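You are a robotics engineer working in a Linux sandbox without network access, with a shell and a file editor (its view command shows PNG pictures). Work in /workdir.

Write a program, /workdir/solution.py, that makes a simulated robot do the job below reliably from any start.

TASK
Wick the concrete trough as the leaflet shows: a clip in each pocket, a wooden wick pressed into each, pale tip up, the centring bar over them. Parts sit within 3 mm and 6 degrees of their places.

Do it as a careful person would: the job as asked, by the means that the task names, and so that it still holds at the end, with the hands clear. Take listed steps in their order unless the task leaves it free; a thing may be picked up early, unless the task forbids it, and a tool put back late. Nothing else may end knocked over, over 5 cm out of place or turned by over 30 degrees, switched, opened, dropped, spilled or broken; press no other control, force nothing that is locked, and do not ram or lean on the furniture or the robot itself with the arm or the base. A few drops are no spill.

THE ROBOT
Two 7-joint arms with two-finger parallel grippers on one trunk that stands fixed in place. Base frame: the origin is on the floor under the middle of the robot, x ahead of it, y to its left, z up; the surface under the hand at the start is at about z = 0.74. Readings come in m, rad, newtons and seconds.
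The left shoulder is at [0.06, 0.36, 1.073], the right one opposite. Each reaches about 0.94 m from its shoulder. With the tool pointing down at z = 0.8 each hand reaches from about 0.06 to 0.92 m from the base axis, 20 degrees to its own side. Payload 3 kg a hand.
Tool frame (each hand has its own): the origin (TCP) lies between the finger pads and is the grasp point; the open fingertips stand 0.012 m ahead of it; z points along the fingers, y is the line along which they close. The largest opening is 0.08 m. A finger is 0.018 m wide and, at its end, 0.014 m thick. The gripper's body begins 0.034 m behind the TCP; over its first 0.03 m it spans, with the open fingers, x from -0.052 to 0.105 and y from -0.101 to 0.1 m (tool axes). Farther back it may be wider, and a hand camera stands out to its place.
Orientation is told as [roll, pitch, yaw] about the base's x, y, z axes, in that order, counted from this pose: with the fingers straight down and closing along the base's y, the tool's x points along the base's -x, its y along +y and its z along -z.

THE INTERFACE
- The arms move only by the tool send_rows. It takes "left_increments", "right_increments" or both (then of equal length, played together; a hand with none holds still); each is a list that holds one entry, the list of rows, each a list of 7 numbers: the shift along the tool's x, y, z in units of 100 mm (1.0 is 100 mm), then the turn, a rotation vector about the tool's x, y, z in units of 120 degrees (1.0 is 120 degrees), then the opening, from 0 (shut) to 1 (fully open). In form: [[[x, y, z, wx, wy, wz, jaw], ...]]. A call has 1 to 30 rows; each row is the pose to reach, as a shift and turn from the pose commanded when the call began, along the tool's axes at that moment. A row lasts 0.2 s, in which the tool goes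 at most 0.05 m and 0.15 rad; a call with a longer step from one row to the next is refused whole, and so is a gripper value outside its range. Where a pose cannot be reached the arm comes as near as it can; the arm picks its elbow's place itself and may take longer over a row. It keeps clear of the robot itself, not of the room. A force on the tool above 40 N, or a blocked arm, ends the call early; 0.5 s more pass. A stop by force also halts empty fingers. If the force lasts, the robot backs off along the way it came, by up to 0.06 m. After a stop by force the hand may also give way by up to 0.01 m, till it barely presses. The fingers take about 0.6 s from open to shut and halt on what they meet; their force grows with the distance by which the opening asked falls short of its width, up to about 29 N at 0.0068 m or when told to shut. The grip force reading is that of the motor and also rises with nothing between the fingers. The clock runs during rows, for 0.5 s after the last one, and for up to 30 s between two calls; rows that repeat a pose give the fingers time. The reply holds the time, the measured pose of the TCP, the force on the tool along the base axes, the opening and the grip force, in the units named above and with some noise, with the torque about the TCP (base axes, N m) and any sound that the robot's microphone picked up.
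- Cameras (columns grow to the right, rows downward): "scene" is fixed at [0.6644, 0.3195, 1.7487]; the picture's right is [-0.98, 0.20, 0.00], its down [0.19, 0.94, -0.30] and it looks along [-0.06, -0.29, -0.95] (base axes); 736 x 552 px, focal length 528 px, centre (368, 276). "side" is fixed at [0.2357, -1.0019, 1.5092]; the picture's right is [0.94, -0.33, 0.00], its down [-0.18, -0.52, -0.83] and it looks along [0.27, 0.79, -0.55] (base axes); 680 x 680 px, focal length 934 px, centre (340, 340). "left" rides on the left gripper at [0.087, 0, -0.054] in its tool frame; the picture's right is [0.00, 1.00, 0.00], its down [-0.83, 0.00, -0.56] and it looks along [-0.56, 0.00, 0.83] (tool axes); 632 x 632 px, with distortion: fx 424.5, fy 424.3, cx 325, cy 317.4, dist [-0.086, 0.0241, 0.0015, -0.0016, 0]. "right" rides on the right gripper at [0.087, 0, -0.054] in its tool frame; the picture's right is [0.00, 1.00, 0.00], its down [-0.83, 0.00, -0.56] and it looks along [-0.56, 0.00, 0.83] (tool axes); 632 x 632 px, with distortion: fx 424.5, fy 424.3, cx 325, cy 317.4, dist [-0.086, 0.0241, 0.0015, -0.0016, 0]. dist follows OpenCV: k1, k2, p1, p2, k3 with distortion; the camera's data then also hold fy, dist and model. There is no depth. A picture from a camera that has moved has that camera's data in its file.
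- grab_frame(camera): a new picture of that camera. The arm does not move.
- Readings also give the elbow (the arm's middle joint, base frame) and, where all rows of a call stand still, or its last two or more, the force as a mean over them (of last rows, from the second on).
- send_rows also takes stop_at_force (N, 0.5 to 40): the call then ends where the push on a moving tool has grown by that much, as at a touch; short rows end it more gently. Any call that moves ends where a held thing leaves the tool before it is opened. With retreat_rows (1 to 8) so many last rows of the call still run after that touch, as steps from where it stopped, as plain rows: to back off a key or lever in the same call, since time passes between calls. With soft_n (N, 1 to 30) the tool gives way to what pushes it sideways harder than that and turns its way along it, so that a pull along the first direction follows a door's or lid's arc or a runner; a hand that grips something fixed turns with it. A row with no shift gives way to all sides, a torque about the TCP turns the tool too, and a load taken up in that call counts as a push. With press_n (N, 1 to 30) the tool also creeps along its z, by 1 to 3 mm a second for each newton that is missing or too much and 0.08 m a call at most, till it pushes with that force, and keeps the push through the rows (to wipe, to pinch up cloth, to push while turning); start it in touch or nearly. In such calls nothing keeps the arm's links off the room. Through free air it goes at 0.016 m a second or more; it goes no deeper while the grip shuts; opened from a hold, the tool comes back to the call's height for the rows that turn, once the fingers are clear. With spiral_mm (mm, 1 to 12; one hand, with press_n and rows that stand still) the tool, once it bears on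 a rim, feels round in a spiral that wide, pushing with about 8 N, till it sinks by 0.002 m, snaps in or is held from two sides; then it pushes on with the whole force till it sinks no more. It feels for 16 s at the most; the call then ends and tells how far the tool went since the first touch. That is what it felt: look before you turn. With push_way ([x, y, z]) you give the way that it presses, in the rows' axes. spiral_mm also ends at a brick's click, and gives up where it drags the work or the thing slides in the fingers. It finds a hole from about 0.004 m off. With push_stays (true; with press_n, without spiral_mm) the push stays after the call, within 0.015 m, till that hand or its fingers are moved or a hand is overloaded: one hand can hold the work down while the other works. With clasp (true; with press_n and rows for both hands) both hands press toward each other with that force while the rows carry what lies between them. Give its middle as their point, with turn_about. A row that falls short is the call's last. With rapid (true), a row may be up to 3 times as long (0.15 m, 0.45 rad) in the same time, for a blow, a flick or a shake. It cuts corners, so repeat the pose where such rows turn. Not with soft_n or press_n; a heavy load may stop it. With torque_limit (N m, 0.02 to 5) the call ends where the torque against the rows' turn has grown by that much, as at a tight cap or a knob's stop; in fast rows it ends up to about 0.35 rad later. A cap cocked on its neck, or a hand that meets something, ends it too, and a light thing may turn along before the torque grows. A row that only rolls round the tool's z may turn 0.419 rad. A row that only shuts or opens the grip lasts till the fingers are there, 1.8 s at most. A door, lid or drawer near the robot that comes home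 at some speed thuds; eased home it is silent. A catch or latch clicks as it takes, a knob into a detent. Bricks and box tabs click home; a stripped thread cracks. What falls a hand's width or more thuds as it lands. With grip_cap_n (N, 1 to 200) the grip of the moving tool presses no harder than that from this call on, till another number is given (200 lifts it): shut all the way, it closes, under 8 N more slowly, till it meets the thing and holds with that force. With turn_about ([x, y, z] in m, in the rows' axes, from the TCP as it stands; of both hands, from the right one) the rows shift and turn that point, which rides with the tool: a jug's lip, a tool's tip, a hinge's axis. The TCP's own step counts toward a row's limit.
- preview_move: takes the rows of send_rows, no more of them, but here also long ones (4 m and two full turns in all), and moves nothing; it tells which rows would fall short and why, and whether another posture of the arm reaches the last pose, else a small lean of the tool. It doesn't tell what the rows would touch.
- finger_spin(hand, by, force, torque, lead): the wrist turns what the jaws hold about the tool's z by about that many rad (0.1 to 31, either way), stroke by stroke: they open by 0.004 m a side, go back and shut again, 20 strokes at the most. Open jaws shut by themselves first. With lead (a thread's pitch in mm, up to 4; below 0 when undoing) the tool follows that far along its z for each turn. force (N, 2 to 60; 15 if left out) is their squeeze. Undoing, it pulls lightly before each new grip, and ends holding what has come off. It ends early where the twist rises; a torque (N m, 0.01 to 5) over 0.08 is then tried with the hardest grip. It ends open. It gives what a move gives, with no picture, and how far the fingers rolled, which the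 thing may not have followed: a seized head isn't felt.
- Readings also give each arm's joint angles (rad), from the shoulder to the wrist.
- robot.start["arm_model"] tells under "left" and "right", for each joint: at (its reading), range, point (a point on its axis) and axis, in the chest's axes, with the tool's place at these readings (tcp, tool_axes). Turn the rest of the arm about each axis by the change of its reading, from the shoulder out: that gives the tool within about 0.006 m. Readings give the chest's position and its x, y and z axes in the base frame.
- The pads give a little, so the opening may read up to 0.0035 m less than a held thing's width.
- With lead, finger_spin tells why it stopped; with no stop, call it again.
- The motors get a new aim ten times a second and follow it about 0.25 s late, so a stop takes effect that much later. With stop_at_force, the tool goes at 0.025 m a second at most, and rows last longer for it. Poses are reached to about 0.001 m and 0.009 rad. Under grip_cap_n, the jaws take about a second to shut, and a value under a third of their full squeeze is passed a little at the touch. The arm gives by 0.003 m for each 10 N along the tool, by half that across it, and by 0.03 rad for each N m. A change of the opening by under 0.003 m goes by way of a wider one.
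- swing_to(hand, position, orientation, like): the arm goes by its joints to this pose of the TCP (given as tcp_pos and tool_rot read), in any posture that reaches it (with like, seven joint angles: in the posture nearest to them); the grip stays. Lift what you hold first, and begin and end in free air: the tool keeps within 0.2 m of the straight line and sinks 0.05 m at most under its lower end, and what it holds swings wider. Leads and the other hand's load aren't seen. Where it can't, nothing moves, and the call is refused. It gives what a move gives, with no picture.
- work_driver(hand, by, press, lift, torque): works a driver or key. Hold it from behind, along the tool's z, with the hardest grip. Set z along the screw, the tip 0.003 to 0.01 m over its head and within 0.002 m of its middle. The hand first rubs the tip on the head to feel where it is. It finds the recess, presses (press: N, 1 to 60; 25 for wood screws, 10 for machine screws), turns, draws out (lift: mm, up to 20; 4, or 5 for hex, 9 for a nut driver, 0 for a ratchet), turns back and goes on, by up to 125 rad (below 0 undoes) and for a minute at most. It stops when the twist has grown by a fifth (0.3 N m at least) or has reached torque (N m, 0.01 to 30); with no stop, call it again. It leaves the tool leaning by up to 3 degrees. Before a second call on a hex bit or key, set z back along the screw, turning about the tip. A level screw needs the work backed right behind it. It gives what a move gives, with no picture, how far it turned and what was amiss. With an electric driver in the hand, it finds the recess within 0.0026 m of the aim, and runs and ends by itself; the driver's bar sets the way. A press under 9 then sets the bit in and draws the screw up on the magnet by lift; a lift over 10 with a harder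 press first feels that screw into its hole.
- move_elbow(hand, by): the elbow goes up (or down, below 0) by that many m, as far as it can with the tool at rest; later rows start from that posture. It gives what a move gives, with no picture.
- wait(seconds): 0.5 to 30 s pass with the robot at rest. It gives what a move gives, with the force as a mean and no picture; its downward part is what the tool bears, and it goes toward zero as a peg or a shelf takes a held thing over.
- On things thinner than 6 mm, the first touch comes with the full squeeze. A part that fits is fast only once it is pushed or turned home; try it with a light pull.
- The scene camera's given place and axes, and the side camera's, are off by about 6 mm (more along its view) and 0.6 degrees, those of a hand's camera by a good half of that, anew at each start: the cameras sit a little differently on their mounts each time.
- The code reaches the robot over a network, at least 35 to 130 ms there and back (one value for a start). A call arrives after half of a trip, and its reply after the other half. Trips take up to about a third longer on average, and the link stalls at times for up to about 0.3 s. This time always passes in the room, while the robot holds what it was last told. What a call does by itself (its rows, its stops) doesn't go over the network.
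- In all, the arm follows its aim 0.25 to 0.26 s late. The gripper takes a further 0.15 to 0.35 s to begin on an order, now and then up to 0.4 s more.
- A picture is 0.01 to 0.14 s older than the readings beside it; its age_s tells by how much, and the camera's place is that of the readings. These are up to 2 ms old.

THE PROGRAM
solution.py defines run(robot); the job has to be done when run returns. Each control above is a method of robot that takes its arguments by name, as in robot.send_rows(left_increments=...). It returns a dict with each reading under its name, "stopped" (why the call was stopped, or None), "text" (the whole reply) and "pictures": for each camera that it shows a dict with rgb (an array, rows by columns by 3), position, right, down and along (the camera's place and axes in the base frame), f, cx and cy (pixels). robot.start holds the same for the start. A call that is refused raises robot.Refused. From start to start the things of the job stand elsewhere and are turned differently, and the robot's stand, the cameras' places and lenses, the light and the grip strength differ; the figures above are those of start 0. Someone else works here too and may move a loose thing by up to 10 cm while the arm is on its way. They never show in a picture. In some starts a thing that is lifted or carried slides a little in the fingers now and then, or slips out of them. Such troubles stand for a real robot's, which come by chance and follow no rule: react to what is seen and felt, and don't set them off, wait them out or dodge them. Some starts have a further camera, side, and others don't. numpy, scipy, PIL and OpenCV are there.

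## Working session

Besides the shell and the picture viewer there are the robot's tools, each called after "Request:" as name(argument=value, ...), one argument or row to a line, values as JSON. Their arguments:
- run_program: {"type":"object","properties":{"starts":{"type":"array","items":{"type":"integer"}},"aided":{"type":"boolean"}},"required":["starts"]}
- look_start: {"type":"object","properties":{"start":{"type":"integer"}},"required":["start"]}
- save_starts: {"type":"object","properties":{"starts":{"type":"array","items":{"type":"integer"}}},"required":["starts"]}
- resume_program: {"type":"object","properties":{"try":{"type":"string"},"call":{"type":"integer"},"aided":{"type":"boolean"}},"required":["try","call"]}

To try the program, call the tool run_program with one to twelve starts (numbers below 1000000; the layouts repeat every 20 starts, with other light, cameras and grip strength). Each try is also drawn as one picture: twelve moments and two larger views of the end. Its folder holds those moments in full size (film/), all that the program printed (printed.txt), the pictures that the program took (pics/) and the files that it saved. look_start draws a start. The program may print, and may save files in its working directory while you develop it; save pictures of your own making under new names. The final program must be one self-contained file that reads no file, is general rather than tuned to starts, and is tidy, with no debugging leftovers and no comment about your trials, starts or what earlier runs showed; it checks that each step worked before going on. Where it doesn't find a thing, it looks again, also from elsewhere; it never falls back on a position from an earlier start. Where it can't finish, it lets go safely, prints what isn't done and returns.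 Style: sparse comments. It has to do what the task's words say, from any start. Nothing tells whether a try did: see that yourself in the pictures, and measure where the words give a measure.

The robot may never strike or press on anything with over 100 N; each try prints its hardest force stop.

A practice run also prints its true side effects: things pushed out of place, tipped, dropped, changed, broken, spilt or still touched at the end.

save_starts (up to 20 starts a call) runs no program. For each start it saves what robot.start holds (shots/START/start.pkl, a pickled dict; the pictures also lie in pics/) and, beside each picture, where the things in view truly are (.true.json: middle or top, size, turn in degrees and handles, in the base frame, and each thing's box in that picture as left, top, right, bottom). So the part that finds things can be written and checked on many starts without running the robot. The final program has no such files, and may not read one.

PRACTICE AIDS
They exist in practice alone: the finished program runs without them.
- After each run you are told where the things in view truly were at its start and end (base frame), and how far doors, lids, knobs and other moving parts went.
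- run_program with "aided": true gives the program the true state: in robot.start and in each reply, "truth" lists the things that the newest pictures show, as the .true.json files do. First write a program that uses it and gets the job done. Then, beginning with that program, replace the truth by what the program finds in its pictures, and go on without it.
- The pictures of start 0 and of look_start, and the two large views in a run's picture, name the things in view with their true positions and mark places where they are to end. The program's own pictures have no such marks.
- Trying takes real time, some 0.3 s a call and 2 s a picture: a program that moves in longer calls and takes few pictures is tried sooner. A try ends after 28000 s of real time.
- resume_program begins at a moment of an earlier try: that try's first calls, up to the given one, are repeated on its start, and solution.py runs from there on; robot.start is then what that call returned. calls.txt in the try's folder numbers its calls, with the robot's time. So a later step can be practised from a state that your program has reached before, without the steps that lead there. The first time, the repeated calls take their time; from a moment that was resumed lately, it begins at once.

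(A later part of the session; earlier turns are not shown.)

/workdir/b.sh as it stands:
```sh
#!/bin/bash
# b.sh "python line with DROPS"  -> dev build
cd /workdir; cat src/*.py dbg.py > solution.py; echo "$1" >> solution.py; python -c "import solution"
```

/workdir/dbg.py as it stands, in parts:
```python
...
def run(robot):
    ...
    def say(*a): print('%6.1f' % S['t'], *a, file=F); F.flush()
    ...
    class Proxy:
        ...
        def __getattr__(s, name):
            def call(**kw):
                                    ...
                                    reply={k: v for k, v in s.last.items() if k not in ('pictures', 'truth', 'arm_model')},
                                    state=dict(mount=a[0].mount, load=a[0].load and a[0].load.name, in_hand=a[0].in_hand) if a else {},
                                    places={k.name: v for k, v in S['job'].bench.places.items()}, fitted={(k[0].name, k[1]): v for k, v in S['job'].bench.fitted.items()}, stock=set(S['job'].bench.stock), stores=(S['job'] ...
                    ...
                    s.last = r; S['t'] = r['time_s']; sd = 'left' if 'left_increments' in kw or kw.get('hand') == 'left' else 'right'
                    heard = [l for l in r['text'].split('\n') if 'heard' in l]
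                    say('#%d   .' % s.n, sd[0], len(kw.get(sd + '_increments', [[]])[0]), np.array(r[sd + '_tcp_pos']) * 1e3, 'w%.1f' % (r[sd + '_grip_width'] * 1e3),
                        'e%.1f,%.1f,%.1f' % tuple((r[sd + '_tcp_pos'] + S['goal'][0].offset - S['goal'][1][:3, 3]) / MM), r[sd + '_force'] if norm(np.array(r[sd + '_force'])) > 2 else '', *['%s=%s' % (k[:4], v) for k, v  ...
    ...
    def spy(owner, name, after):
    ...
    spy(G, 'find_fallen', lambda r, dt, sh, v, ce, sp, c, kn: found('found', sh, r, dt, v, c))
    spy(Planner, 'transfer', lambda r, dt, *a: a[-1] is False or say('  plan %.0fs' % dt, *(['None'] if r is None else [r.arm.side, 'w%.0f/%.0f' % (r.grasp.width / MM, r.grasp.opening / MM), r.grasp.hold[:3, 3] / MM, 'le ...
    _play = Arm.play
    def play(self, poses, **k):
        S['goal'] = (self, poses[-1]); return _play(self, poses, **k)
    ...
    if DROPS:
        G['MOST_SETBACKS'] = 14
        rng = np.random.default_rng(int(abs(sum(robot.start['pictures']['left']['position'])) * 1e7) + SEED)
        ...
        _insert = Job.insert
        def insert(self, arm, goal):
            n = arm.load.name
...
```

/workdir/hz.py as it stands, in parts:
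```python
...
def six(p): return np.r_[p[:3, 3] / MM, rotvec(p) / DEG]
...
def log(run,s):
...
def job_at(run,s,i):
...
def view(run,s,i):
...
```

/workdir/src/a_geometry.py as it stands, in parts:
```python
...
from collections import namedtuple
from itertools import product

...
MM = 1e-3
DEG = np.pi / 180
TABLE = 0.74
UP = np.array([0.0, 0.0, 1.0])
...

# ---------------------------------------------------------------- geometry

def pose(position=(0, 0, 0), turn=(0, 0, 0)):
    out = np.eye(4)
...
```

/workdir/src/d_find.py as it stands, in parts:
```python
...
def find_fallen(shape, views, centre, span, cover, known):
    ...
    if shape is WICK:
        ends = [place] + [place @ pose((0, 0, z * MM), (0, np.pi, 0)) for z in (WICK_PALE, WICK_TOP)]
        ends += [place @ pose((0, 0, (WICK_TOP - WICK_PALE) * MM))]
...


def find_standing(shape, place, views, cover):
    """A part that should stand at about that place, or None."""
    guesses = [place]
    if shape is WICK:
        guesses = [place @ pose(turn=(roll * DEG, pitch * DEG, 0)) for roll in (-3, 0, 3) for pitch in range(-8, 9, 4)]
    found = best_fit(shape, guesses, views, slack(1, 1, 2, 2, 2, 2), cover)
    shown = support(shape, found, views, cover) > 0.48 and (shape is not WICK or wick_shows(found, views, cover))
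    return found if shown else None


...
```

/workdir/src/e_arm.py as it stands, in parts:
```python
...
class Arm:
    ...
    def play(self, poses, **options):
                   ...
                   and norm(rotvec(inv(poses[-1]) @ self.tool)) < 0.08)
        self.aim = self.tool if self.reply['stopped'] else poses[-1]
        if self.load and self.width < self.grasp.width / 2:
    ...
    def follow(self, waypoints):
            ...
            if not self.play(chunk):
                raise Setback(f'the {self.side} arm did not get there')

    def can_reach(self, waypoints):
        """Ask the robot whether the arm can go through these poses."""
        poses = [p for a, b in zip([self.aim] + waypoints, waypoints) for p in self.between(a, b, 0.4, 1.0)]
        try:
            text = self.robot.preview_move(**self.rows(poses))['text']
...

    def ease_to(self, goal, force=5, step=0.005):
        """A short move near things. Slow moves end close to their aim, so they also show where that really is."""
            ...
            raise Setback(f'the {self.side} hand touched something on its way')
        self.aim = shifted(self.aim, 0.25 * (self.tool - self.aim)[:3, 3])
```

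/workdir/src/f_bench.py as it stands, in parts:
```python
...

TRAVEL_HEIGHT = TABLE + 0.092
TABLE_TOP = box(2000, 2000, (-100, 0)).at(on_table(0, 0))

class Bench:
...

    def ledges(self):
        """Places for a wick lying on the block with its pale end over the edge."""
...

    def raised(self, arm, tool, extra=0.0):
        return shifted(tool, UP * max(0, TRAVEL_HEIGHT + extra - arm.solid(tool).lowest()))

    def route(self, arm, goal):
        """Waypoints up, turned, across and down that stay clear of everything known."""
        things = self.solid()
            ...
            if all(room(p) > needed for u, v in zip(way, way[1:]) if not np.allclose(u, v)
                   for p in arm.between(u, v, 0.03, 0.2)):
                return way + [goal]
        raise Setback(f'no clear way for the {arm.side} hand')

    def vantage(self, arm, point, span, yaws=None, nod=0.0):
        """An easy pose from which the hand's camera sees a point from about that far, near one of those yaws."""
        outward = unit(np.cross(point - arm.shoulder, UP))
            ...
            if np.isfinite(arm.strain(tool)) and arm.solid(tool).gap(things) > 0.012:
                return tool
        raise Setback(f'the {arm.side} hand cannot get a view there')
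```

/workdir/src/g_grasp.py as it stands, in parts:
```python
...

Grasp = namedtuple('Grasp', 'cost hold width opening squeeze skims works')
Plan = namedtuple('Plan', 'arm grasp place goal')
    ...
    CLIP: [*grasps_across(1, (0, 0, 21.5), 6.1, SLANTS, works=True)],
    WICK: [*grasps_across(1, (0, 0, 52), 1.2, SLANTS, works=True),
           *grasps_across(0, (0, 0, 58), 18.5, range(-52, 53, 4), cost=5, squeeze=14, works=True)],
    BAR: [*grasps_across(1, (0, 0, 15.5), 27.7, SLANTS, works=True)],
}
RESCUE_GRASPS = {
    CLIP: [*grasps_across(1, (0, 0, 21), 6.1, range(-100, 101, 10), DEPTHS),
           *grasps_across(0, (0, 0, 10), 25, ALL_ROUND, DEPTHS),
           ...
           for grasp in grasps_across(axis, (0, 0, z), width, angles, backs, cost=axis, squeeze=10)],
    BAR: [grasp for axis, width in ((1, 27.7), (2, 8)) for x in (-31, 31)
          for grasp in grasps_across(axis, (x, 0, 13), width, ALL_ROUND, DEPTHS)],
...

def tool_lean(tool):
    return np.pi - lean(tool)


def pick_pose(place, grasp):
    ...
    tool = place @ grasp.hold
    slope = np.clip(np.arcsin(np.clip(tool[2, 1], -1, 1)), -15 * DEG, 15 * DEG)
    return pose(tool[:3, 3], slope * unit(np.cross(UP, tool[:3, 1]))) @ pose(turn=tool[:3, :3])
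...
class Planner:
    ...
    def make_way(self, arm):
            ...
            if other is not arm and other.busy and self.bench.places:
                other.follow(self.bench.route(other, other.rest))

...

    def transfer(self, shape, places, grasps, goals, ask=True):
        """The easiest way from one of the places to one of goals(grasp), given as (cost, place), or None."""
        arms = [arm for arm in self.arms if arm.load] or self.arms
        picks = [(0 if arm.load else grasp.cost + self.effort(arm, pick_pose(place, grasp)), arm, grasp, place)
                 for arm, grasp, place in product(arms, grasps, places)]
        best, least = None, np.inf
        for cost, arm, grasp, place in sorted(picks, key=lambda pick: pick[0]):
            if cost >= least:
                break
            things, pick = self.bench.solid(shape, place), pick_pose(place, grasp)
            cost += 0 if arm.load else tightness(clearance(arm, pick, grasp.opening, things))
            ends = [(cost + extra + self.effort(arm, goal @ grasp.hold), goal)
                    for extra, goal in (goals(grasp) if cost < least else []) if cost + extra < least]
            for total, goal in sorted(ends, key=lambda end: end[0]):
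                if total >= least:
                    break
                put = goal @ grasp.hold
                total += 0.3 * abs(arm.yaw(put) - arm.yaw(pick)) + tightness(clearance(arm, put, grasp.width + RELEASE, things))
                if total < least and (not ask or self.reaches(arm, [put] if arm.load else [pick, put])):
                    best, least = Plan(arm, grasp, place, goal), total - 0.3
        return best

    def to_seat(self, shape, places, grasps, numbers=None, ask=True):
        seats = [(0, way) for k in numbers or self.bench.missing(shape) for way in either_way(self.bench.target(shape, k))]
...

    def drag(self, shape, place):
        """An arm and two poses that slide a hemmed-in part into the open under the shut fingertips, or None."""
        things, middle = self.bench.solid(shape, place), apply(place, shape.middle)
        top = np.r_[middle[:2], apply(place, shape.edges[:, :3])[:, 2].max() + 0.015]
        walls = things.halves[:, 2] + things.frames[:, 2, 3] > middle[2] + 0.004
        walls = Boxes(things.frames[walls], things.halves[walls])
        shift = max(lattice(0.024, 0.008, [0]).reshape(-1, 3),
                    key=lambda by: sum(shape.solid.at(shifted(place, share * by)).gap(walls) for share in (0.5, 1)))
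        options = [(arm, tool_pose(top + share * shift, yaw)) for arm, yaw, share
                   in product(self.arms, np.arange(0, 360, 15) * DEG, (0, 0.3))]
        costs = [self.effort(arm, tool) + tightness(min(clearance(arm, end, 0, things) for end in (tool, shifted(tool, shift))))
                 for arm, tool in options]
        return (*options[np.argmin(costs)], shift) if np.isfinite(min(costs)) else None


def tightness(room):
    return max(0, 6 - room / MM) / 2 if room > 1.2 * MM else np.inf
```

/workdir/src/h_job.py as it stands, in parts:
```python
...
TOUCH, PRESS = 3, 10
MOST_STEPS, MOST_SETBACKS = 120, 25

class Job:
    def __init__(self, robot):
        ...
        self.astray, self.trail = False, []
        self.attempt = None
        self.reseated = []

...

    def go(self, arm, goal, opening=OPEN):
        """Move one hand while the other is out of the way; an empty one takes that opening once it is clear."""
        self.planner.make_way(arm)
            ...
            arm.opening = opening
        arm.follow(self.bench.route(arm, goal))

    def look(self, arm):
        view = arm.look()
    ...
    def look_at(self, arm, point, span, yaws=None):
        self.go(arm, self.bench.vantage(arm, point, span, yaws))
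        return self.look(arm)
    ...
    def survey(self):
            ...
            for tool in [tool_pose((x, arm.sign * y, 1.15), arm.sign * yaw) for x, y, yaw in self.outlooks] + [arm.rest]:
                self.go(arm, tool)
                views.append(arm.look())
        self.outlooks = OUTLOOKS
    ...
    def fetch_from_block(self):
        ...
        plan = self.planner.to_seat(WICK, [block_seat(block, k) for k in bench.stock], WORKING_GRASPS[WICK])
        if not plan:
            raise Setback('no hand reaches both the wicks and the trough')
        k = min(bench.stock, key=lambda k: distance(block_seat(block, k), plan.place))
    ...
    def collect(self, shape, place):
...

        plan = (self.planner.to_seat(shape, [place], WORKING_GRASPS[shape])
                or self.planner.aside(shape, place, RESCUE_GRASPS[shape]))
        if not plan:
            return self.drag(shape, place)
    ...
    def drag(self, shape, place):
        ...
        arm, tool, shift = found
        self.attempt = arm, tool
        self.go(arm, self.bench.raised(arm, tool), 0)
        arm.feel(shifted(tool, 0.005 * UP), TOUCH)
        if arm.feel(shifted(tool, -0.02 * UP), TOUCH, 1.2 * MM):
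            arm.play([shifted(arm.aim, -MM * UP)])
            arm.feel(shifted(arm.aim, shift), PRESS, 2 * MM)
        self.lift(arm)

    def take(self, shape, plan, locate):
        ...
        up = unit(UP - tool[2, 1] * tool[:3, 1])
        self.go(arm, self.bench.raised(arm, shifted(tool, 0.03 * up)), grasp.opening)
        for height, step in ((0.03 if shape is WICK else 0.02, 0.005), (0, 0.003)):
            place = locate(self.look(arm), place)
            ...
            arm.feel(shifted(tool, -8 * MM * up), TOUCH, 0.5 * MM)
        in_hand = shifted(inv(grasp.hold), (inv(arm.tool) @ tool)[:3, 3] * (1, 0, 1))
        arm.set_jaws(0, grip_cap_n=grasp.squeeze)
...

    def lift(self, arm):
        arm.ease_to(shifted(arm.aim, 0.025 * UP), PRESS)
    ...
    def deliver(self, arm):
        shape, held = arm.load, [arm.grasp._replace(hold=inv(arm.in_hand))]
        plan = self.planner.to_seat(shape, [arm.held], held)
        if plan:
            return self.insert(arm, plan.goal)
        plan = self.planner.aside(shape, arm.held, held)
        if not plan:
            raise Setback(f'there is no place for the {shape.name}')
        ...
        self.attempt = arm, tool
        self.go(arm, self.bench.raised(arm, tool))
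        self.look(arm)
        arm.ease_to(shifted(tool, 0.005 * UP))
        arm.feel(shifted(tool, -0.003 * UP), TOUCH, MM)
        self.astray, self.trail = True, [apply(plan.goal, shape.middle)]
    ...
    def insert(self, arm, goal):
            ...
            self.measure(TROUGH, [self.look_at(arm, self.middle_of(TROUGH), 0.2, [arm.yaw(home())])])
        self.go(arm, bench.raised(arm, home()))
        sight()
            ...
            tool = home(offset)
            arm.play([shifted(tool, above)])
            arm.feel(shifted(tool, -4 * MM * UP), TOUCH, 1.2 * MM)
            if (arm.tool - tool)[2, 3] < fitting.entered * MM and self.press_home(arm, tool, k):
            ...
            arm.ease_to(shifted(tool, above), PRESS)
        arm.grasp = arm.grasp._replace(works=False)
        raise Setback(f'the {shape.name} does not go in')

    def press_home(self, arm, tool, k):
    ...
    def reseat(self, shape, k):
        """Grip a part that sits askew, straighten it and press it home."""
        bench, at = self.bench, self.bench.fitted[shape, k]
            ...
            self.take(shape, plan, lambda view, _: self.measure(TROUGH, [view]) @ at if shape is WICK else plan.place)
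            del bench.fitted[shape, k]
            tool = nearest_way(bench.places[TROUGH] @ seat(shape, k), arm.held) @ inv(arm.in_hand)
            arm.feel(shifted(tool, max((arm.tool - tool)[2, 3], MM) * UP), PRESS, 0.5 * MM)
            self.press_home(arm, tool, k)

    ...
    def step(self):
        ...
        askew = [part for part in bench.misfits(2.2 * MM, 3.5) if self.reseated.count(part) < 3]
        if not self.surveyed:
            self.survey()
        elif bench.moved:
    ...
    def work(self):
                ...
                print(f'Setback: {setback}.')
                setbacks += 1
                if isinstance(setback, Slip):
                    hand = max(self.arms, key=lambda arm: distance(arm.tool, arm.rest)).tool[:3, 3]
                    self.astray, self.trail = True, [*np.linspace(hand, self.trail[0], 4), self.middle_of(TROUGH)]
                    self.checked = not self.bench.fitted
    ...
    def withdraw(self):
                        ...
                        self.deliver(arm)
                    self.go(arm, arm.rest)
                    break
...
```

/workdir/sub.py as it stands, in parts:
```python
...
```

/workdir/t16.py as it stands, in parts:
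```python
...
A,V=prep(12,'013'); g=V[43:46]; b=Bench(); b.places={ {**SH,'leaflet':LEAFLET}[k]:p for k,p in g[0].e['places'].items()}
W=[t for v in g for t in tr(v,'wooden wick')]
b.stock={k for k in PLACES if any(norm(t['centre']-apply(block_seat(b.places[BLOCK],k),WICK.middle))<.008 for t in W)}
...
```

```bash
cd /workdir && cp -r src src_v14 && cat > e2.py <<'EOF'
from sub import *
a,d,e,f,g,h=['src/'+n+'.py' for n in 'a_geometry d_find e_arm f_bench g_grasp h_job'.split()]
sub(a,"""

# ---------------------------------------------------------------- geometry""",'''

class Cramp(Setback):
    """An arm cannot get where it should."""

    def __init__(self, arm):
        super().__init__(f'the {arm.side} arm did not get there')
        self.arm = arm


# ---------------------------------------------------------------- geometry''')
sub(a,"from itertools import product","from itertools import islice, product")
sub(e,"self.aim = self.tool if self.reply['stopped'] else poses[-1]","self.aim = poses[-1] if arrived and 'out of reach' not in self.reply['text'] else self.tool")
sub(e,"raise Setback(f'the {self.side} arm did not get there')","raise Setback(f'the {self.side} arm was stopped') if self.reply['stopped'] else Cramp(self)")
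sub(e,"""    def can_reach(""",'''    def unwind(self):
        """At rest, take up a posture like the one at the start."""
        angles = Rotation.from_matrix((self.rest @ inv(TOOL_DOWN))[:3, :3]).as_euler('xyz')
        self.reply = self.robot.swing_to(hand=self.side, position=self.rest[:3, 3].tolist(), orientation=angles.tolist(),
                                         like=list(self.robot.start[self.side + '_joint angles']))
        self.aim = self.tool

    def can_reach(''')
sub(e,"""        poses = [p for a, b in zip([self.aim] + waypoints, waypoints) for p in self.between(a, b, 0.4, 1.0)]
""","""        poses = [p for a, b in zip([self.aim] + waypoints, waypoints) for p in self.between(a, b, 0.3, 0.7)]
""")
sub(e,"""        self.aim = shifted(self.aim, 0.25 * (self.tool - self.aim)[:3, 3])""","""        error = (self.tool - self.aim)[:3, 3]
        self.aim = shifted(self.aim, error * (0.9 if norm(error) > 2.2 * MM else 0.25))""")

cut(d,"    guesses = [place]\n    if shape is WICK:","    shown = support",'''    freedom = slack(1, 1, 2, 2, 2, 2)
    if shape is WICK:
        guesses = [place @ pose(turn=(roll * DEG, pitch * DEG, 0)) for roll, pitch in product(range(-9, 10, 3), repeat=2)]
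        found = match(shape, guesses, views, 0.0045, 0.0015, freedom, cover, heights=(0, 0.003, 0.006))
    else:
        found = best_fit(shape, [place], views, freedom, cover)
''')

cut(f,"    def ledges","    def raised","")
sub(f,'''        """Waypoints up, turned, across and down that stay clear of everything known."""''','''        """Waypoints up, turned, across and down that the arm can follow clear of everything known, or None."""''')
sub(f,"""                   for p in arm.between(u, v, 0.03, 0.2)):
                return way + [goal]
        raise Setback(f'no clear way for the {arm.side} hand')
""","""                   for p in arm.between(u, v, 0.03, 0.2)) and arm.can_reach(way + [goal]):
                return way + [goal]
        return None

    def move(self, arm, goals):
        \"\"\"Take a hand to the first of the goals that there is a way to.\"\"\"
        for goal in islice(goals, 6):
            way = self.route(arm, goal)
            if way:
                return arm.follow(way)
        raise Cramp(arm)
""")
sub(f,'''    def vantage(self, arm, point, span, yaws=None, nod=0.0):
        """An easy pose from which''','''    def vantages(self, arm, point, span, yaws=None, nod=0.0):
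        """Poses, the easiest first, from which''')
sub(f,"""                return tool
        raise Setback(f'the {arm.side} hand cannot get a view there')
""","                yield tool\n")

cut(g,"    WICK: [*grasps_across(1, (0, 0, 52)","    BAR: [*grasps_across(1, (0, 0, 15.5)","    WICK: [*grasps_across(1, (0, 0, 52), 1.2, SLANTS, works=True)],\n")
cut(g,"    CLIP: [*grasps_across(1, (0, 0, 21), 6.1","    BAR: [grasp for axis","""    CLIP: [*grasps_across(2, (0, 0, 11), 22, ALL_ROUND, DEPTHS, cost=2)]
    + [grasp for x in (-6, 0, 6) for grasp in grasps_across(1, (x, 0, 20), 6.1, range(-100, 101, 10), DEPTHS)]
    + [grasp for y in (-5, 5) for grasp in grasps_across(0, (0, y, 3), 25.4, ALL_ROUND, DEPTHS)]
    + [grasp for y in (-7, 7) for grasp in grasps_across(2, (0, y, 2.5), 4.7, ALL_ROUND, [8.5], cost=1)
       if grasp.hold[1, 2] * y < -6.5],
    WICK: [grasp for axis, width in ((0, 18.5), (1, 1.2), (2, 65.5)) for z in ([33] if axis == 2 else (11, 33, 55))
           for angles, backs in [(ALL_ROUND, DEPTHS)] + [((-90, 90), [SKIM])] * (axis != 1)
           for grasp in grasps_across(axis, (0, 0, z), width, angles, backs, cost=axis, squeeze=12)],
""")
sub(g,"""

def tool_lean""","""TAKING_OVER = [*grasps_across(1, (0, 0, 52), 1.2, [0], works=True)][::2]


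def tool_lean""")
sub(g,"other.follow(self.bench.route(other, other.rest))","self.bench.move(other, [other.rest])")
sub(g,"def transfer(self, shape, places, grasps, goals, ask=True):","def transfer(self, shape, places, grasps, goals):")
sub(g,"to one of goals(grasp), given","to one of goals(arm, grasp), given")
sub(g,"(goals(grasp) if cost","(goals(arm, grasp) if cost")
sub(g,"(not ask or self.reaches(arm, [put] if arm.load else [pick, put]))","self.reaches(arm, [put] if arm.load else [pick, put])")
cut(g,"    def to_seat","    def drag",'''    def seats(self, shape, numbers=None):
        return [way for k in numbers or self.bench.missing(shape) for way in either_way(self.bench.target(shape, k))]

    def to_seat(self, shape, places, grasps, numbers=None):
        seats = [(0, way) for way in self.seats(shape, numbers)]
        return self.transfer(shape, places, [grasp for grasp in grasps if grasp.works], lambda *_: seats)

    def taker(self, giver, place):
        """The cost for the other hand to take a wick that is held out there to a clip, that hand and its grasp."""
        arm = self.arms[1 - self.arms.index(giver)]
        costs = [self.effort(arm, place @ grasp.hold) + min(self.effort(arm, way @ grasp.hold) for way in self.seats(WICK))
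                 for grasp in TAKING_OVER]
        return min(costs), arm, TAKING_OVER[np.argmin(costs)]

    def to_other_hand(self, place, grasps):
        """Hold a wick out by its foot, with the tip aslant towards the other hand."""
        spots = [spot + 0.135 * UP for spot in self.bench.free_spots(place[:3, 3])]
        offers = {arm: [pose(spot, (arm.sign * 45 * DEG, 0, 0)) @ pose(turn=roll * DEG * UP)
                        for spot, roll in product(spots, range(0, 360, 45))] for arm in self.arms}
        goals = {arm: [(self.taker(arm, offer)[0], offer) for offer in offers[arm]] for arm in self.arms}
        taking = union(hand_solid(grasp.hold, grasp.opening) for grasp in TAKING_OVER)
        grasps = [grasp for grasp in grasps if hand_solid(grasp.hold, grasp.opening).gap(taking) > 0.012]
        return self.transfer(WICK, [place], grasps, lambda arm, _: goals[arm])

    def to_table(self, shape, place, grasps):
        """To a bare place, if possible so that the part settles on its foot or, being a wick, on its face."""
        spots, things = list(self.bench.free_spots(place[:3, 3])), self.bench.solid(shape, place)

        def goals(_, grasp):
            for nod in [(0, angle, 0) for angle in range(-50, 51, 10)] + [(angle, 0, 0) for angle in (-25, 25)]:
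                attitude = TOOL_DOWN @ pose(turn=np.multiply(nod, DEG)) @ inv(grasp.hold)
                off = 0.55 * np.arccos(min(abs(attitude[2, 1]), 1)) if shape is WICK else lean(attitude)
                for spot, yaw in product(spots, np.arange(0, 360, 45) * DEG) if off < 40 * DEG or not any(nod) else []:
                    goal = resting(shape, pose(turn=yaw * UP) @ attitude, spot + 3 * MM * UP)
                    if shape is not BAR or shape.solid.at(shifted(goal, 0.01 * UP)).gap(things) > 0.01:
                        yield (6 * off if off < 40 * DEG else 20) + 5 * norm(spot - spots[0]), goal

        return self.transfer(shape, [place], grasps, goals)

    def aside(self, shape, place, grasps):
        return shape is WICK and self.to_other_hand(place, grasps) or self.to_table(shape, place, grasps)

''')

sub(h,'''    def go(self, arm, goal, opening=OPEN):
        """Move one hand while''','''    def go(self, arm, goals, opening=OPEN):
        """Move one hand while''')
sub(h,"        arm.follow(self.bench.route(arm, goal))\n","        self.bench.move(arm, goals)\n")
sub(h,".vantage(",".vantages(",0)
sub(h,"self.go(arm, tool)\n","self.go(arm, [tool])\n")
sub(h,"self.go(arm, self.bench.raised(arm, tool), 0)","self.go(arm, [self.bench.raised(arm, tool)], 0)")
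sub(h,"self.go(arm, self.bench.raised(arm, shifted(tool, 0.03 * up)), grasp.opening)","self.go(arm, [self.bench.raised(arm, shifted(tool, 0.05 * up))], grasp.opening)")
sub(h,"(0.03 if shape is WICK else 0.02, 0.005)","(0.035 if shape is WICK else 0.022, 0.005)")
sub(h,"self.go(arm, self.bench.raised(arm, tool))","self.go(arm, [self.bench.raised(arm, tool)])")
sub(h,"self.go(arm, bench.raised(arm, home()))","self.go(arm, [bench.raised(arm, home())])")
sub(h,"self.go(arm, arm.rest)","self.go(arm, [arm.rest])")
sub(h,"""        if not plan:
            raise Setback('no hand reaches both the wicks and the trough')""","""        plan = plan or self.planner.aside(WICK, block_seat(block, min(bench.stock)), RESCUE_GRASPS[WICK])
        if not plan:
            raise Setback('no hand reaches the wicks')""")
cut(h,"        in_hand = shifted(inv(grasp.hold)","    def lift",'''        self.grip(arm, shape, grasp, tool)

    def grip(self, arm, shape, grasp, tool):
        in_hand = shifted(inv(grasp.hold), (inv(arm.tool) @ tool)[:3, 3] * (1, 0, 1))
        arm.set_jaws(0, grip_cap_n=grasp.squeeze)
        if abs(arm.width - grasp.width) > min(3 * MM, grasp.width / 2):
            arm.set_jaws(grasp.opening)
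            raise Setback(f'the {shape.name} was not gripped')
        arm.load, arm.grasp, arm.in_hand = shape, grasp, nearest_way(in_hand, TOOL_DOWN)
        self.astray, self.trail, self.attempt = False, [apply(arm.held, shape.middle)], None

''')
sub(h,"""        plan = self.planner.aside(shape, arm.held, held)
        if not plan:""","""        plan = shape is WICK and not arm.grasp.works and self.planner.to_other_hand(arm.held, held)
        if plan:
            return self.hand_over(arm, plan.goal)
        self.set_down(arm)

    def set_down(self, arm):
        shape = arm.load
        plan = self.planner.to_table(shape, arm.held, [arm.grasp._replace(hold=inv(arm.in_hand))])
        if not plan:""")
sub(h,"""        self.attempt = arm, tool
        self.go(arm, [self.bench.raised(arm, tool)])
        self.look(arm)
""","""        self.planner.failed.append((arm, tool))
        self.go(arm, [self.bench.raised(arm, tool)])
        self.look(arm)
""")
sub(h,"    def insert(self",'''    def hand_over(self, giver, goal):
        """Pass a wick to the other hand, which grips it from the tip."""
        _, arm, grasp = self.planner.taker(giver, goal)
        self.attempt = giver, goal @ inv(giver.in_hand)
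        self.go(giver, [goal @ inv(giver.in_hand)])
        clear, views = goal @ pose(0.13 * UP) @ grasp.hold, []
        self.bench.move(arm, [clear])
        try:
            arm.opening = OPEN
            for roll in (-0.9, 0.9, 0):
                arm.follow([goal @ pose(0.06 * UP, roll * UP) @ grasp.hold])
                views.append(arm.look())
            giver.play([giver.aim])
            cover = hand_solid(giver.tool, giver.width)
            pivots = [giver.tool @ pose(turn=(0, turn * DEG, 0)) @ giver.in_hand @ pose(turn=roll * DEG * UP)
                      for turn, roll in product(range(-21, 22, 3), (-12, 0, 12))]
            place = match(WICK, pivots, views, 0.008, 0.002, ANYHOW, cover, 10, np.arange(-4, 5) * 0.002)
            if support(WICK, place, views, cover) < 0.45:
                raise Setback('the wick does not show in the fingers')
            arm.set_jaws(grasp.opening)
            for height, step in ((0.035, 0.005), (0, 0.003)):
                arm.ease_to(place @ pose(height * UP) @ grasp.hold, step=step)
            self.grip(arm, WICK, grasp, place @ grasp.hold)
            giver.let_go()
            giver.ease_to(giver.aim @ pose(-0.025 * UP), PRESS)
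        finally:
            arm.follow([arm.aim @ pose(-0.06 * UP), clear])

    def insert(self''')
sub(h,"            arm.play([shifted(tool, above)])\n","            arm.ease_to(shifted(tool, above))\n")
sub(h,'''"""Grip a part that sits askew, straighten it and press it home."""''','''"""Grip a part that sits askew, straighten it and press it home. A wick beside its clip is lifted out."""''')
sub(h,"""            del bench.fitted[shape, k]
            tool =""","""            del bench.fitted[shape, k]
            if shape is WICK and abs(apply(at, 0.01 * UP)[1]) > 2.5 * MM:
                return self.lift(arm)
            tool =""")
sub(h,"        self.attempt = None\n        self.reseated","        self.attempt, self.cramped = None, []\n        self.reseated")
sub(h,"""        if not self.surveyed:
""","""        if self.cramped:
            self.unwind(self.cramped.pop())
        elif not self.surveyed:
""")
sub(h,"    def look(self, arm):","""    def unwind(self, arm):
        self.go(arm, [arm.rest])
        arm.unwind()

    def look(self, arm):""")
sub(h,"""                setbacks += 1
""","""                setbacks += 1
                if isinstance(setback, Cramp):
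                    self.cramped.append(setback.arm)
""")
sub(h,"""                        arm.grasp = arm.grasp._replace(works=False)
                        self.deliver(arm)
""","                        self.set_down(arm)\n")
sub(h,"MOST_STEPS, MOST_SETBACKS = 120, 25","MOST_STEPS, MOST_SETBACKS = 90, 25")
sub('dbg.py',"heard = [l for l in r['text'].split('\\n') if 'heard' in l]","heard = [l[-110:] for l in r['text'].split('\\n') if 'heard' in l or 'out of reach' in l]")
sub('dbg.py',"a[-1] is False or say(","say(")
sub('dbg.py',"state=dict(mount=a[0].mount,","state=dict(mount=a[0].mount, tint=a[0].mat_tint,")
sub('dbg.py',"G['MOST_SETBACKS'] = 14","G['MOST_SETBACKS'] = 12; G['MOST_STEPS'] = 55")
sub('dbg.py',"    _play = Arm.play\n","    spy(G, 'match', lambda r, dt, sh, gs, v, *a: S['where'][-1:] == ['hand_over'] and found('offered', sh, r, dt, v, a[3]))\n    _play = Arm.play\n")
EOF
python e2.py && ./b.sh "" && cat > g5.py <<'EOF'
from hz import *
# wick inspection check
for run,s in (('015',8),('014',14),('014',9)):
    L=log(run,s); I=[i for i,e in enumerate(L) if e['tag']=='inspect']
    for i in I:
        if i-1 in I or i+2 not in I: continue
        j=job_at(run,s,i); b=j.bench; V=[view(run,s,n) for n in (i,i+1,i+2)]
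        if not any(k[0] is WICK for k in b.fitted): continue
        T=j.measure(TROUGH,V); o=[]
        for (sh,k),at in b.fitted.items():
            if sh is not WICK: continue
            p=T@seat(WICK,k); t=time.time(); r=find_standing(WICK,p,V,b.cover(WICK,p))
            tt=[apply(inv(T),t['centre'])-apply(seat(WICK,k),WICK.middle) for t in V[0].truth if t['name']=='wooden wick']
            t0=[apply(inv(T),t['centre'])-TROUGH.middle for t in V[0].truth if 'trough' in t['name']][0]
            o.append('None' if r is None else '%s %s T%s'%(np.round(six(inv(p)@r@pose(WICK.middle))[:3]-WICK.middle/MM,1),np.round(six(inv(p)@r)[3:]),np.round((min(tt,key=norm)-t0)/MM,1)))
        print(s,i,' | '.join(o).replace('  ',' '))
EOF
python g5.py
```

```text
8 59 [-0.5 0.7 1.4] [ 0. -0. 0.] T[-0.1 1.  0.7]
8 65 [-0.4 0.8 1.3] [0. 0. 0.] T[-0.1 1.  0.7]
8 97 [-0.5 0.6 1.3] [0. 0. 0.] T[-0.1 1.  0.7] | [-0.1 1.6 1. ] [8. 0. 0.] T[0.2 2.4 0.7]
8 102 [-0.5 0.6 0.8] [ 0. 0. -0.] T[-1. -0.1 0.7] | [0.9 3.5 0.8] [ 2. -0. 2.] T[1.1 3.4 0.7]
8 107 [-0.4 0.7 0.6] [ 0. 0. -0.] T[-1.1 0.9 0.7] | [0.5 2.2 0.7] [ 6. -0. 0.] T[0.2 2.3 0.7]
8 117 [-0.3 0.8 1.4] [1. 0. 0.] T[-1.1 0.9 0.7] | [0.8 2.2 1.2] [7. 0. 0.] T[0.3 2.6 0.8] | [0.3 0.1 1.5] [-0. 0. 0.] T[0.4 0.5 0.6]
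8 122 [-0.3 0.6 0.7] [ 0. 0. -0.] T[-1.1 0.9 0.7] | [0.6 0.5 0.8] [0. 0. 0.] T[0.4 0.8 0.7] | None
14 57 [0.2 0.1 0.6] [-0. 0. 0.] T[0.5 0.4 0.7]
14 65 [0.3 0.2 0.6] [0. 0. 0.] T[0.5 0.4 0.7] | [0.3 0.3 0.6] [ 0. 0. -0.] T[ 0. -0.  0.7]
14 73 [0.1 0.1 0.5] [-0. 0. 0.] T[0.5 0.4 0.7] | [0.3 0.3 0.3] [ 0. 0. -0.] T[-0. -0.  0.7] | [ 0.7 -0.4 0.5] [-0. -0. -0.] T[ 0.5 -0.6 0.7]
14 82 [0.2 0.5 0.7] [0. 0. 0.] T[0.5 0.5 0.7] | [0.4 0.6 0.8] [0. 0. 1.] T[ 0. -0.  0.7] | [ 0.3 -0.1 0.6] [-0. 0. 0.] T[ 0.5 -0.6 0.7]
9 54 [0.4 0.3 0.8] [ 0. -0. 1.] T[0.8 0. 0.8]
9 62 [0.4 0.1 0.6] [-0. 0. 0.] T[0.8 0. 0.8] | [ 0.5 -0.2 0.4] [-0. 0. 1.] T[ 0.8 -0.6 0.7]
9 70 [0.2 0.1 1. ] [-0. 0. 1.] T[0.8 0. 0.8] | [ 0.4 -0.3 1.1] [0. 0. 0.] T[ 0.8 -0.6 0.7] | [-0.3 0.4 1.1] [ 0. 0. -1.] T[-0.2 0.7 0.6]
9 76 [0.1 0.2 0.9] [0. 0. 0.] T[0.8 0.4 0.8] | [ 0.3 -0.4 0.9] [-0. 0. 0.] T[ 0.8 -0.6 0.7] | [-0.5 0.3 0.9] [0. 0. 1.] T[-0.2 0.4 0.6]
9 91 [ 0.3 -0.2 1.2] [-1. -0. -0.] T[0.8 0.4 0.8] | [0.3 0.1 0.9] [1. 0. 0.] T[ 0.8 -0.6 0.7] | [-0.4 0.5 0.9] [0. 0. 1.] T[-0.2 0.4 0.6]
```

```bash
cd /workdir && cat > g6.py <<'EOF'
from hz import *
from collections import Counter
rng=np.random.default_rng(1); C={}
cases={'clip up':(CLIP,(0,0,0)),'clip side':(CLIP,(109,0,0)),'clip end':(CLIP,(0,93,0)),'wick flat':(WICK,(90,0,0)),'wick edge':(WICK,(0,90,0))}
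sel=sys.argv[1]; N=int(sys.argv[2])
for run,s in (('015',6),('015',8),('014',14),('014',9)):
    j=job_at(run,s,17); b=j.bench; P=j.planner; T=b.places[TROUGH]; loose=b.loose
    for (name,(sh,tilt)),where in product(cases.items(),('table','trough')):
      if sel not in name: continue
      for n in range(N):
        ks=list(rng.permutation(PLACES)[:rng.integers(0,3)])
        b.fitted={(CLIP,k):seat(CLIP,k) for k in (ks if sh is CLIP else PLACES)}
        if sh is WICK: b.fitted.update({(WICK,k):seat(WICK,k) for k in ks})
        b.loose=loose[:2-len(ks)] if sh is CLIP else []
        while True:
            src=loose[rng.integers(len(loose))][1] if sh is CLIP else b.places[BLOCK][:3,3]
            pt=apply(T,np.array([rng.uniform(-100,100),rng.uniform(-37,37),FLOOR])*MM) if where=='trough' else np.r_[(src+rng.uniform()*(T[:3,3]-src))[:2]+rng.normal(0,.03,2),TABLE-.0005]
            p=resting(sh,pose(turn=rng.uniform(0,6.28)*UP)@pose(turn=np.multiply(tilt,DEG)),pt)
            if sh.solid.at(shifted(p,.002*UP)).gap(b.solid())>0: break
        t=time.time()
        pl=P.to_seat(sh,[p],WORKING_GRASPS[sh]); r='seat'
        if not pl and sh is WICK: pl=P.to_other_hand(p,RESCUE_GRASPS[sh]); r='hand'
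        if not pl:
            pl=P.to_table(sh,p,RESCUE_GRASPS[sh]); r='none' if not pl else 'righted' if lean(pl.goal)<.8 else 'moved'
        if not pl and P.drag(sh,p): r='drag'
        c=C.setdefault((name,where),Counter()); c[r]+=1; c['tmax']=max(c['tmax'],round(time.time()-t))
for k,c in C.items(): print(k,dict(c))
EOF
(python g6.py clip 8 > /tmp/o1 2>&1 &  python g6.py wick 8 > /tmp/o2 2>&1; wait); cat /tmp/o1 /tmp/o2
```

```text
Still running in the background as job /tmp/bash_jobs.1000/e99fdf80a1fd (pid 4243).
```

```bash
cat /tmp/o1 /tmp/o2
```

```text
('clip up', 'table') {'seat': 28, 'tmax': 5, 'drag': 3, 'righted': 1}
('clip up', 'trough') {'seat': 13, 'tmax': 4, 'righted': 12, 'drag': 7}
('clip side', 'table') {'righted': 17, 'tmax': 3, 'moved': 13, 'drag': 2}
('clip side', 'trough') {'moved': 19, 'tmax': 3, 'drag': 13}
('clip end', 'table') {'righted': 25, 'tmax': 3, 'moved': 4, 'drag': 3}
('clip end', 'trough') {'moved': 5, 'tmax': 2, 'righted': 9, 'drag': 18}
('wick flat', 'table') {'drag': 12, 'tmax': 8, 'none': 5, 'moved': 8, 'hand': 7}
('wick flat', 'trough') {'drag': 12, 'tmax': 8, 'none': 19, 'hand': 1}
('wick edge', 'table') {'moved': 11, 'tmax': 8, 'drag': 6, 'hand': 15}
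('wick edge', 'trough') {'none': 12, 'tmax': 8, 'drag': 15, 'moved': 3, 'hand': 2}
```

```bash
cd /workdir && cat > e3.py <<'EOF'
from sub import *
a,d,e,f,g,h=['src/'+n+'.py' for n in 'a_geometry d_find e_arm f_bench g_grasp h_job'.split()]
sub(g,"Grasp = namedtuple('Grasp', 'cost hold width opening squeeze skims works')","Grasp = namedtuple('Grasp', 'cost hold width opening squeeze skims works rough', defaults=[False, False])")
sub(g,"""def tool_lean""",'''def rough_grasps(shape, place):
    """Grasps from above at any yaw, which let a hemmed-in part turn between the jaws as they close."""
    points = apply(place, shape.edges[:, :3])
    top, flat = points[:, 2].max(), np.ptp(points[:, 2]) < 5 * MM
    spots = apply(place, shape.middle * np.array([[0.35], [1], [1.65]] if shape is WICK else [[1]]))
    asides, tips, backs = ([0], [0], [SKIM]) if flat else ((-6, 0, 6), (-14, 0, 14), (-1, 4.5))
    for spot, yaw, nod, tip, aside, back in product(spots, range(0, 360, 15), (-20, 0, 20), tips, asides, backs):
        tool = tool_pose((*spot[:2], top + back * MM), yaw * DEG) @ pose((aside * MM, 0, 0), (tip * DEG, nod * DEG, 0))
        x, y, z = apply(inv(tool), points).T / MM
        between = y[(np.abs(x) < 10) & (flat | (z < 13))]
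        if flat or ((np.abs(x) < 6) & (z < 7.5)).sum() > 8:
            cost = (abs(nod) + abs(tip) + 2 * abs(aside) + 3 * back + np.ptp(between)) / 15
            hold = inv(place) @ tool @ pose((0, (between.min() + between.max()) / 2 * MM, 0))
            if np.ptp(between) < 45:
                yield Grasp(cost, hold, 1.2 * MM, (np.ptp(between) + 6) * MM, 12, flat, rough=True)


def tool_lean''')
sub(g,"slope = np.clip(np.arcsin(np.clip(tool[2, 1], -1, 1)), -15 * DEG, 15 * DEG)","slope = 0 if grasp.rough else np.arcsin(np.clip(tool[2, 1], -0.26, 0.26))")
cut(g,"        arms = [arm for arm in self.arms if arm.load] or self.arms","            ends = [",'''        arms = [arm for arm in self.arms if arm.load] or self.arms
        picks = []
        for place in places:
            things = self.bench.solid(shape, place)
            picks += [(0 if arm.load else grasp.cost + self.effort(arm, pick_pose(place, grasp)), arm, grasp, place, things)
                      for arm, grasp in product(arms, grasps) if arm.load or tool_lean(place @ grasp.hold) < 70 * DEG]
        best, least = None, np.inf
        for cost, arm, grasp, place, things in sorted(picks, key=lambda pick: pick[0]):
            if cost >= least:
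                break
            pick = pick_pose(place, grasp)
            cost += 0 if arm.load else tightness(clearance(arm, pick, grasp.opening, things))
''')
sub(g,"""                put = goal @ grasp.hold
""","""                put, opening = goal @ grasp.hold, grasp.opening if grasp.rough else grasp.width + RELEASE
""")
sub(g,"clearance(arm, put, grasp.width + RELEASE, things)","clearance(arm, put, opening, things)")
sub(g,"best, least = Plan(arm, grasp, place, goal), total - 0.3","best, least, limit = Plan(arm, grasp, place, goal), total - 0.3, min(limit, cost + 2.5)")
sub(g,"best, least = None, np.inf\n        for cost, arm, grasp, place, things in sorted(picks, key=lambda pick: pick[0]):\n            if cost >= least:","best, least, limit = None, np.inf, np.inf\n        for cost, arm, grasp, place, things in sorted(picks, key=lambda pick: pick[0]):\n            if cost >= min(least, limit):")
cut(g,"    def to_table","    def drag",'''    def to_table(self, shape, place, grasps, righting=False):
        """To a bare place; with righting, so that the part settles on its foot or, being a wick, on its face."""
        spots, things = list(self.bench.free_spots(place[:3, 3])), self.bench.solid(shape, place)
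        nods = [(0, angle, 0) for angle in range(-50, 51, 10)] + [(-25, 0, 0), (25, 0, 0)] if righting else [(0, 0, 0)]

        def goals(_, grasp):
            for nod in nods:
                attitude = TOOL_DOWN @ pose(turn=np.multiply(nod, DEG)) @ inv(grasp.hold)
                off = righting * (0.55 * np.arccos(min(abs(attitude[2, 1]), 1)) if shape is WICK else lean(attitude))
                lying = resting(shape, attitude, 3 * MM * UP)
                for spot, yaw in product(spots, np.arange(0, 360, 45) * DEG) if off < 40 * DEG else []:
                    goal = pose(spot, yaw * UP) @ lying
                    if shape is not BAR or shape.solid.at(shifted(goal, 0.01 * UP)).gap(things) > 0.01:
                        yield 6 * off + 5 * norm(spot - spots[0]), goal

        return self.transfer(shape, [place], grasps, goals)

    def aside(self, shape, place):
        """A way to get a part to where it can be gripped for its seat, or at least into the open."""
        grasps = RESCUE_GRASPS[shape]
        return (shape is WICK and self.to_other_hand(place, grasps) or self.to_table(shape, place, grasps, True)
                or self.to_table(shape, place, grasps) or self.to_table(shape, place, [*rough_grasps(shape, place)]))

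''')
sub(h,"self.planner.aside(WICK, block_seat(block, min(bench.stock)), RESCUE_GRASPS[WICK])","self.planner.aside(WICK, block_seat(block, min(bench.stock)))")
sub(h,"""        plan = (self.planner.to_seat(shape, [place], WORKING_GRASPS[shape])
                or self.planner.aside(shape, place, RESCUE_GRASPS[shape]))
""","""        plan = self.planner.to_seat(shape, [place], WORKING_GRASPS[shape]) or self.planner.aside(shape, place)
""")
sub(h,"""        shape = arm.load
        plan = self.planner.to_table(shape, arm.held, [arm.grasp._replace(hold=inv(arm.in_hand))])
""","""        shape, held = arm.load, [arm.grasp._replace(hold=inv(arm.in_hand))]
        plan = (self.planner.to_table(shape, arm.held, held, not arm.grasp.rough)
                or self.planner.to_table(shape, arm.held, held))
""")
sub(h,"shape is WICK and not arm.grasp.works and self.planner","shape is WICK and not arm.grasp.rough and self.planner")
sub(h,"""        arm.ease_to(shifted(tool, 0.005 * UP))
        arm.feel(shifted(tool, -0.003 * UP), TOUCH, MM)""","""        arm.ease_to(shifted(tool, 0.012 * UP))
        arm.feel(shifted(tool, -0.004 * UP), TOUCH, 1.2 * MM)""")
sub(h,"if abs(arm.width - grasp.width) > min(3 * MM, grasp.width / 2):","if arm.width < grasp.width / 2 or abs(arm.width - grasp.width) > 3 * MM and not grasp.rough:")
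sub(h,"""            arm.play([shifted(arm.aim, -MM * UP)])
            arm.feel(shifted(arm.aim, shift), PRESS, 2 * MM)
""","""            arm.wipe(shift)
""")
sub(e,"    def ease_to(",'''    def wipe(self, shift):
        """Slide sideways while bearing down lightly."""
        poses = [self.aim] * 4 + self.between(self.aim, shifted(self.aim, shift), max(2 * MM, norm(shift) / 20), 0.1)
        self.play(poses, press_n=5, push_way=(-self.aim[2, :3]).tolist())
        self.aim = self.tool

    def ease_to(''')
cut(g,"    def drag","def tightness",'''    def drag(self, shape, place):
        """An arm, a pose and a shift to slide a hemmed-in part into the open under the shut fingertips, or None."""
        things, points = self.bench.solid(shape, place), apply(place, shape.edges[:, :3])
        top = points[points[:, 2] > points[:, 2].max() - 0.003].mean(0) + 0.0165 * UP
        tall = things.halves[:, 2] + things.frames[:, 2, 3] > points[:, 2].min() + 0.008
        walls = Boxes(things.frames[tall], things.halves[tall])
        shifts = lattice(0.048, 0.012, [0]).reshape(-1, 3)
        rooms = np.array([[shape.solid.at(shifted(place, share * by)).gap(walls) for share in (0.3, 0.6, 1)] for by in shifts])
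        merit = rooms[:, 2] + rooms.min(1) - 0.1 * norm(top + shifts - self.bench.places[TROUGH][:3, 3])
        for shift in shifts[np.argsort(-merit * (norm(shifts) > 0))[:12:2]]:
            options = [(arm, tool_pose(top + ahead * unit(shift), yaw)) for arm, yaw, ahead
                       in product(self.arms, np.arange(0, 360, 15) * DEG, (0, 0.005, 0.01))]
            costs = [self.effort(arm, tool) + 200 * norm(tool[:3, 3] - top) + tightness(min(
                clearance(arm, shifted(tool, share * shift), 0, things) for share in (0, 0.5, 1))) for arm, tool in options]
            if np.isfinite(min(costs)):
                return *options[np.argmin(costs)], shift
        return None


''')
sub(f,"TRAVEL_HEIGHT = TABLE + 0.092\n","TRAVEL_HEIGHT, CLIP_TRAVEL_HEIGHT = TABLE + 0.092, TABLE + 0.064\n")
sub(f,"        return shifted(tool, UP * max(0, TRAVEL_HEIGHT + extra - arm.solid(tool).lowest()))","        height = CLIP_TRAVEL_HEIGHT if arm.load is CLIP else TRAVEL_HEIGHT\n        return shifted(tool, UP * max(0, height + extra - arm.solid(tool).lowest()))")
cut('g6.py',"        if not pl and sh is WICK","        if not pl and P.drag","""        if not pl:
            pl=P.aside(sh,p); r='none' if not pl else 'rough' if pl.grasp.rough else 'hand' if pl.goal[2,3]>.85 else 'righted' if lean(pl.goal)<.8 else 'moved'
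""")
EOF
python e3.py && (python g6.py clip 6 > /tmp/o1 2>&1 &  python g6.py wick 5 > /tmp/o2 2>&1; wait); cat /tmp/o1 /tmp/o2
```

```text
Still running in the background as job /tmp/bash_jobs.1000/35f46d216160 (pid 4326).
```

```bash
cat /tmp/o1 /tmp/o2
```

```text
('clip up', 'table') {'seat': 19, 'tmax': 6, 'rough': 5}
('clip up', 'trough') {'seat': 9, 'tmax': 10, 'righted': 9, 'drag': 3, 'rough': 3}
('clip side', 'table') {'righted': 11, 'tmax': 5, 'rough': 2, 'moved': 11}
('clip side', 'trough') {'rough': 8, 'tmax': 5, 'moved': 13, 'righted': 3}
('clip end', 'table') {'righted': 23, 'tmax': 2, 'rough': 1}
('clip end', 'trough') {'righted': 8, 'tmax': 7, 'rough': 14, 'drag': 1, 'moved': 1}
('wick flat', 'table') {'drag': 5, 'tmax': 13, 'rough': 3, 'moved': 8, 'none': 1, 'hand': 3}
('wick flat', 'trough') {'moved': 1, 'tmax': 14, 'drag': 7, 'none': 12}
('wick edge', 'table') {'hand': 11, 'tmax': 5, 'moved': 9}
('wick edge', 'trough') {'moved': 3, 'tmax': 22, 'drag': 4, 'rough': 7, 'none': 5, 'hand': 1}
```

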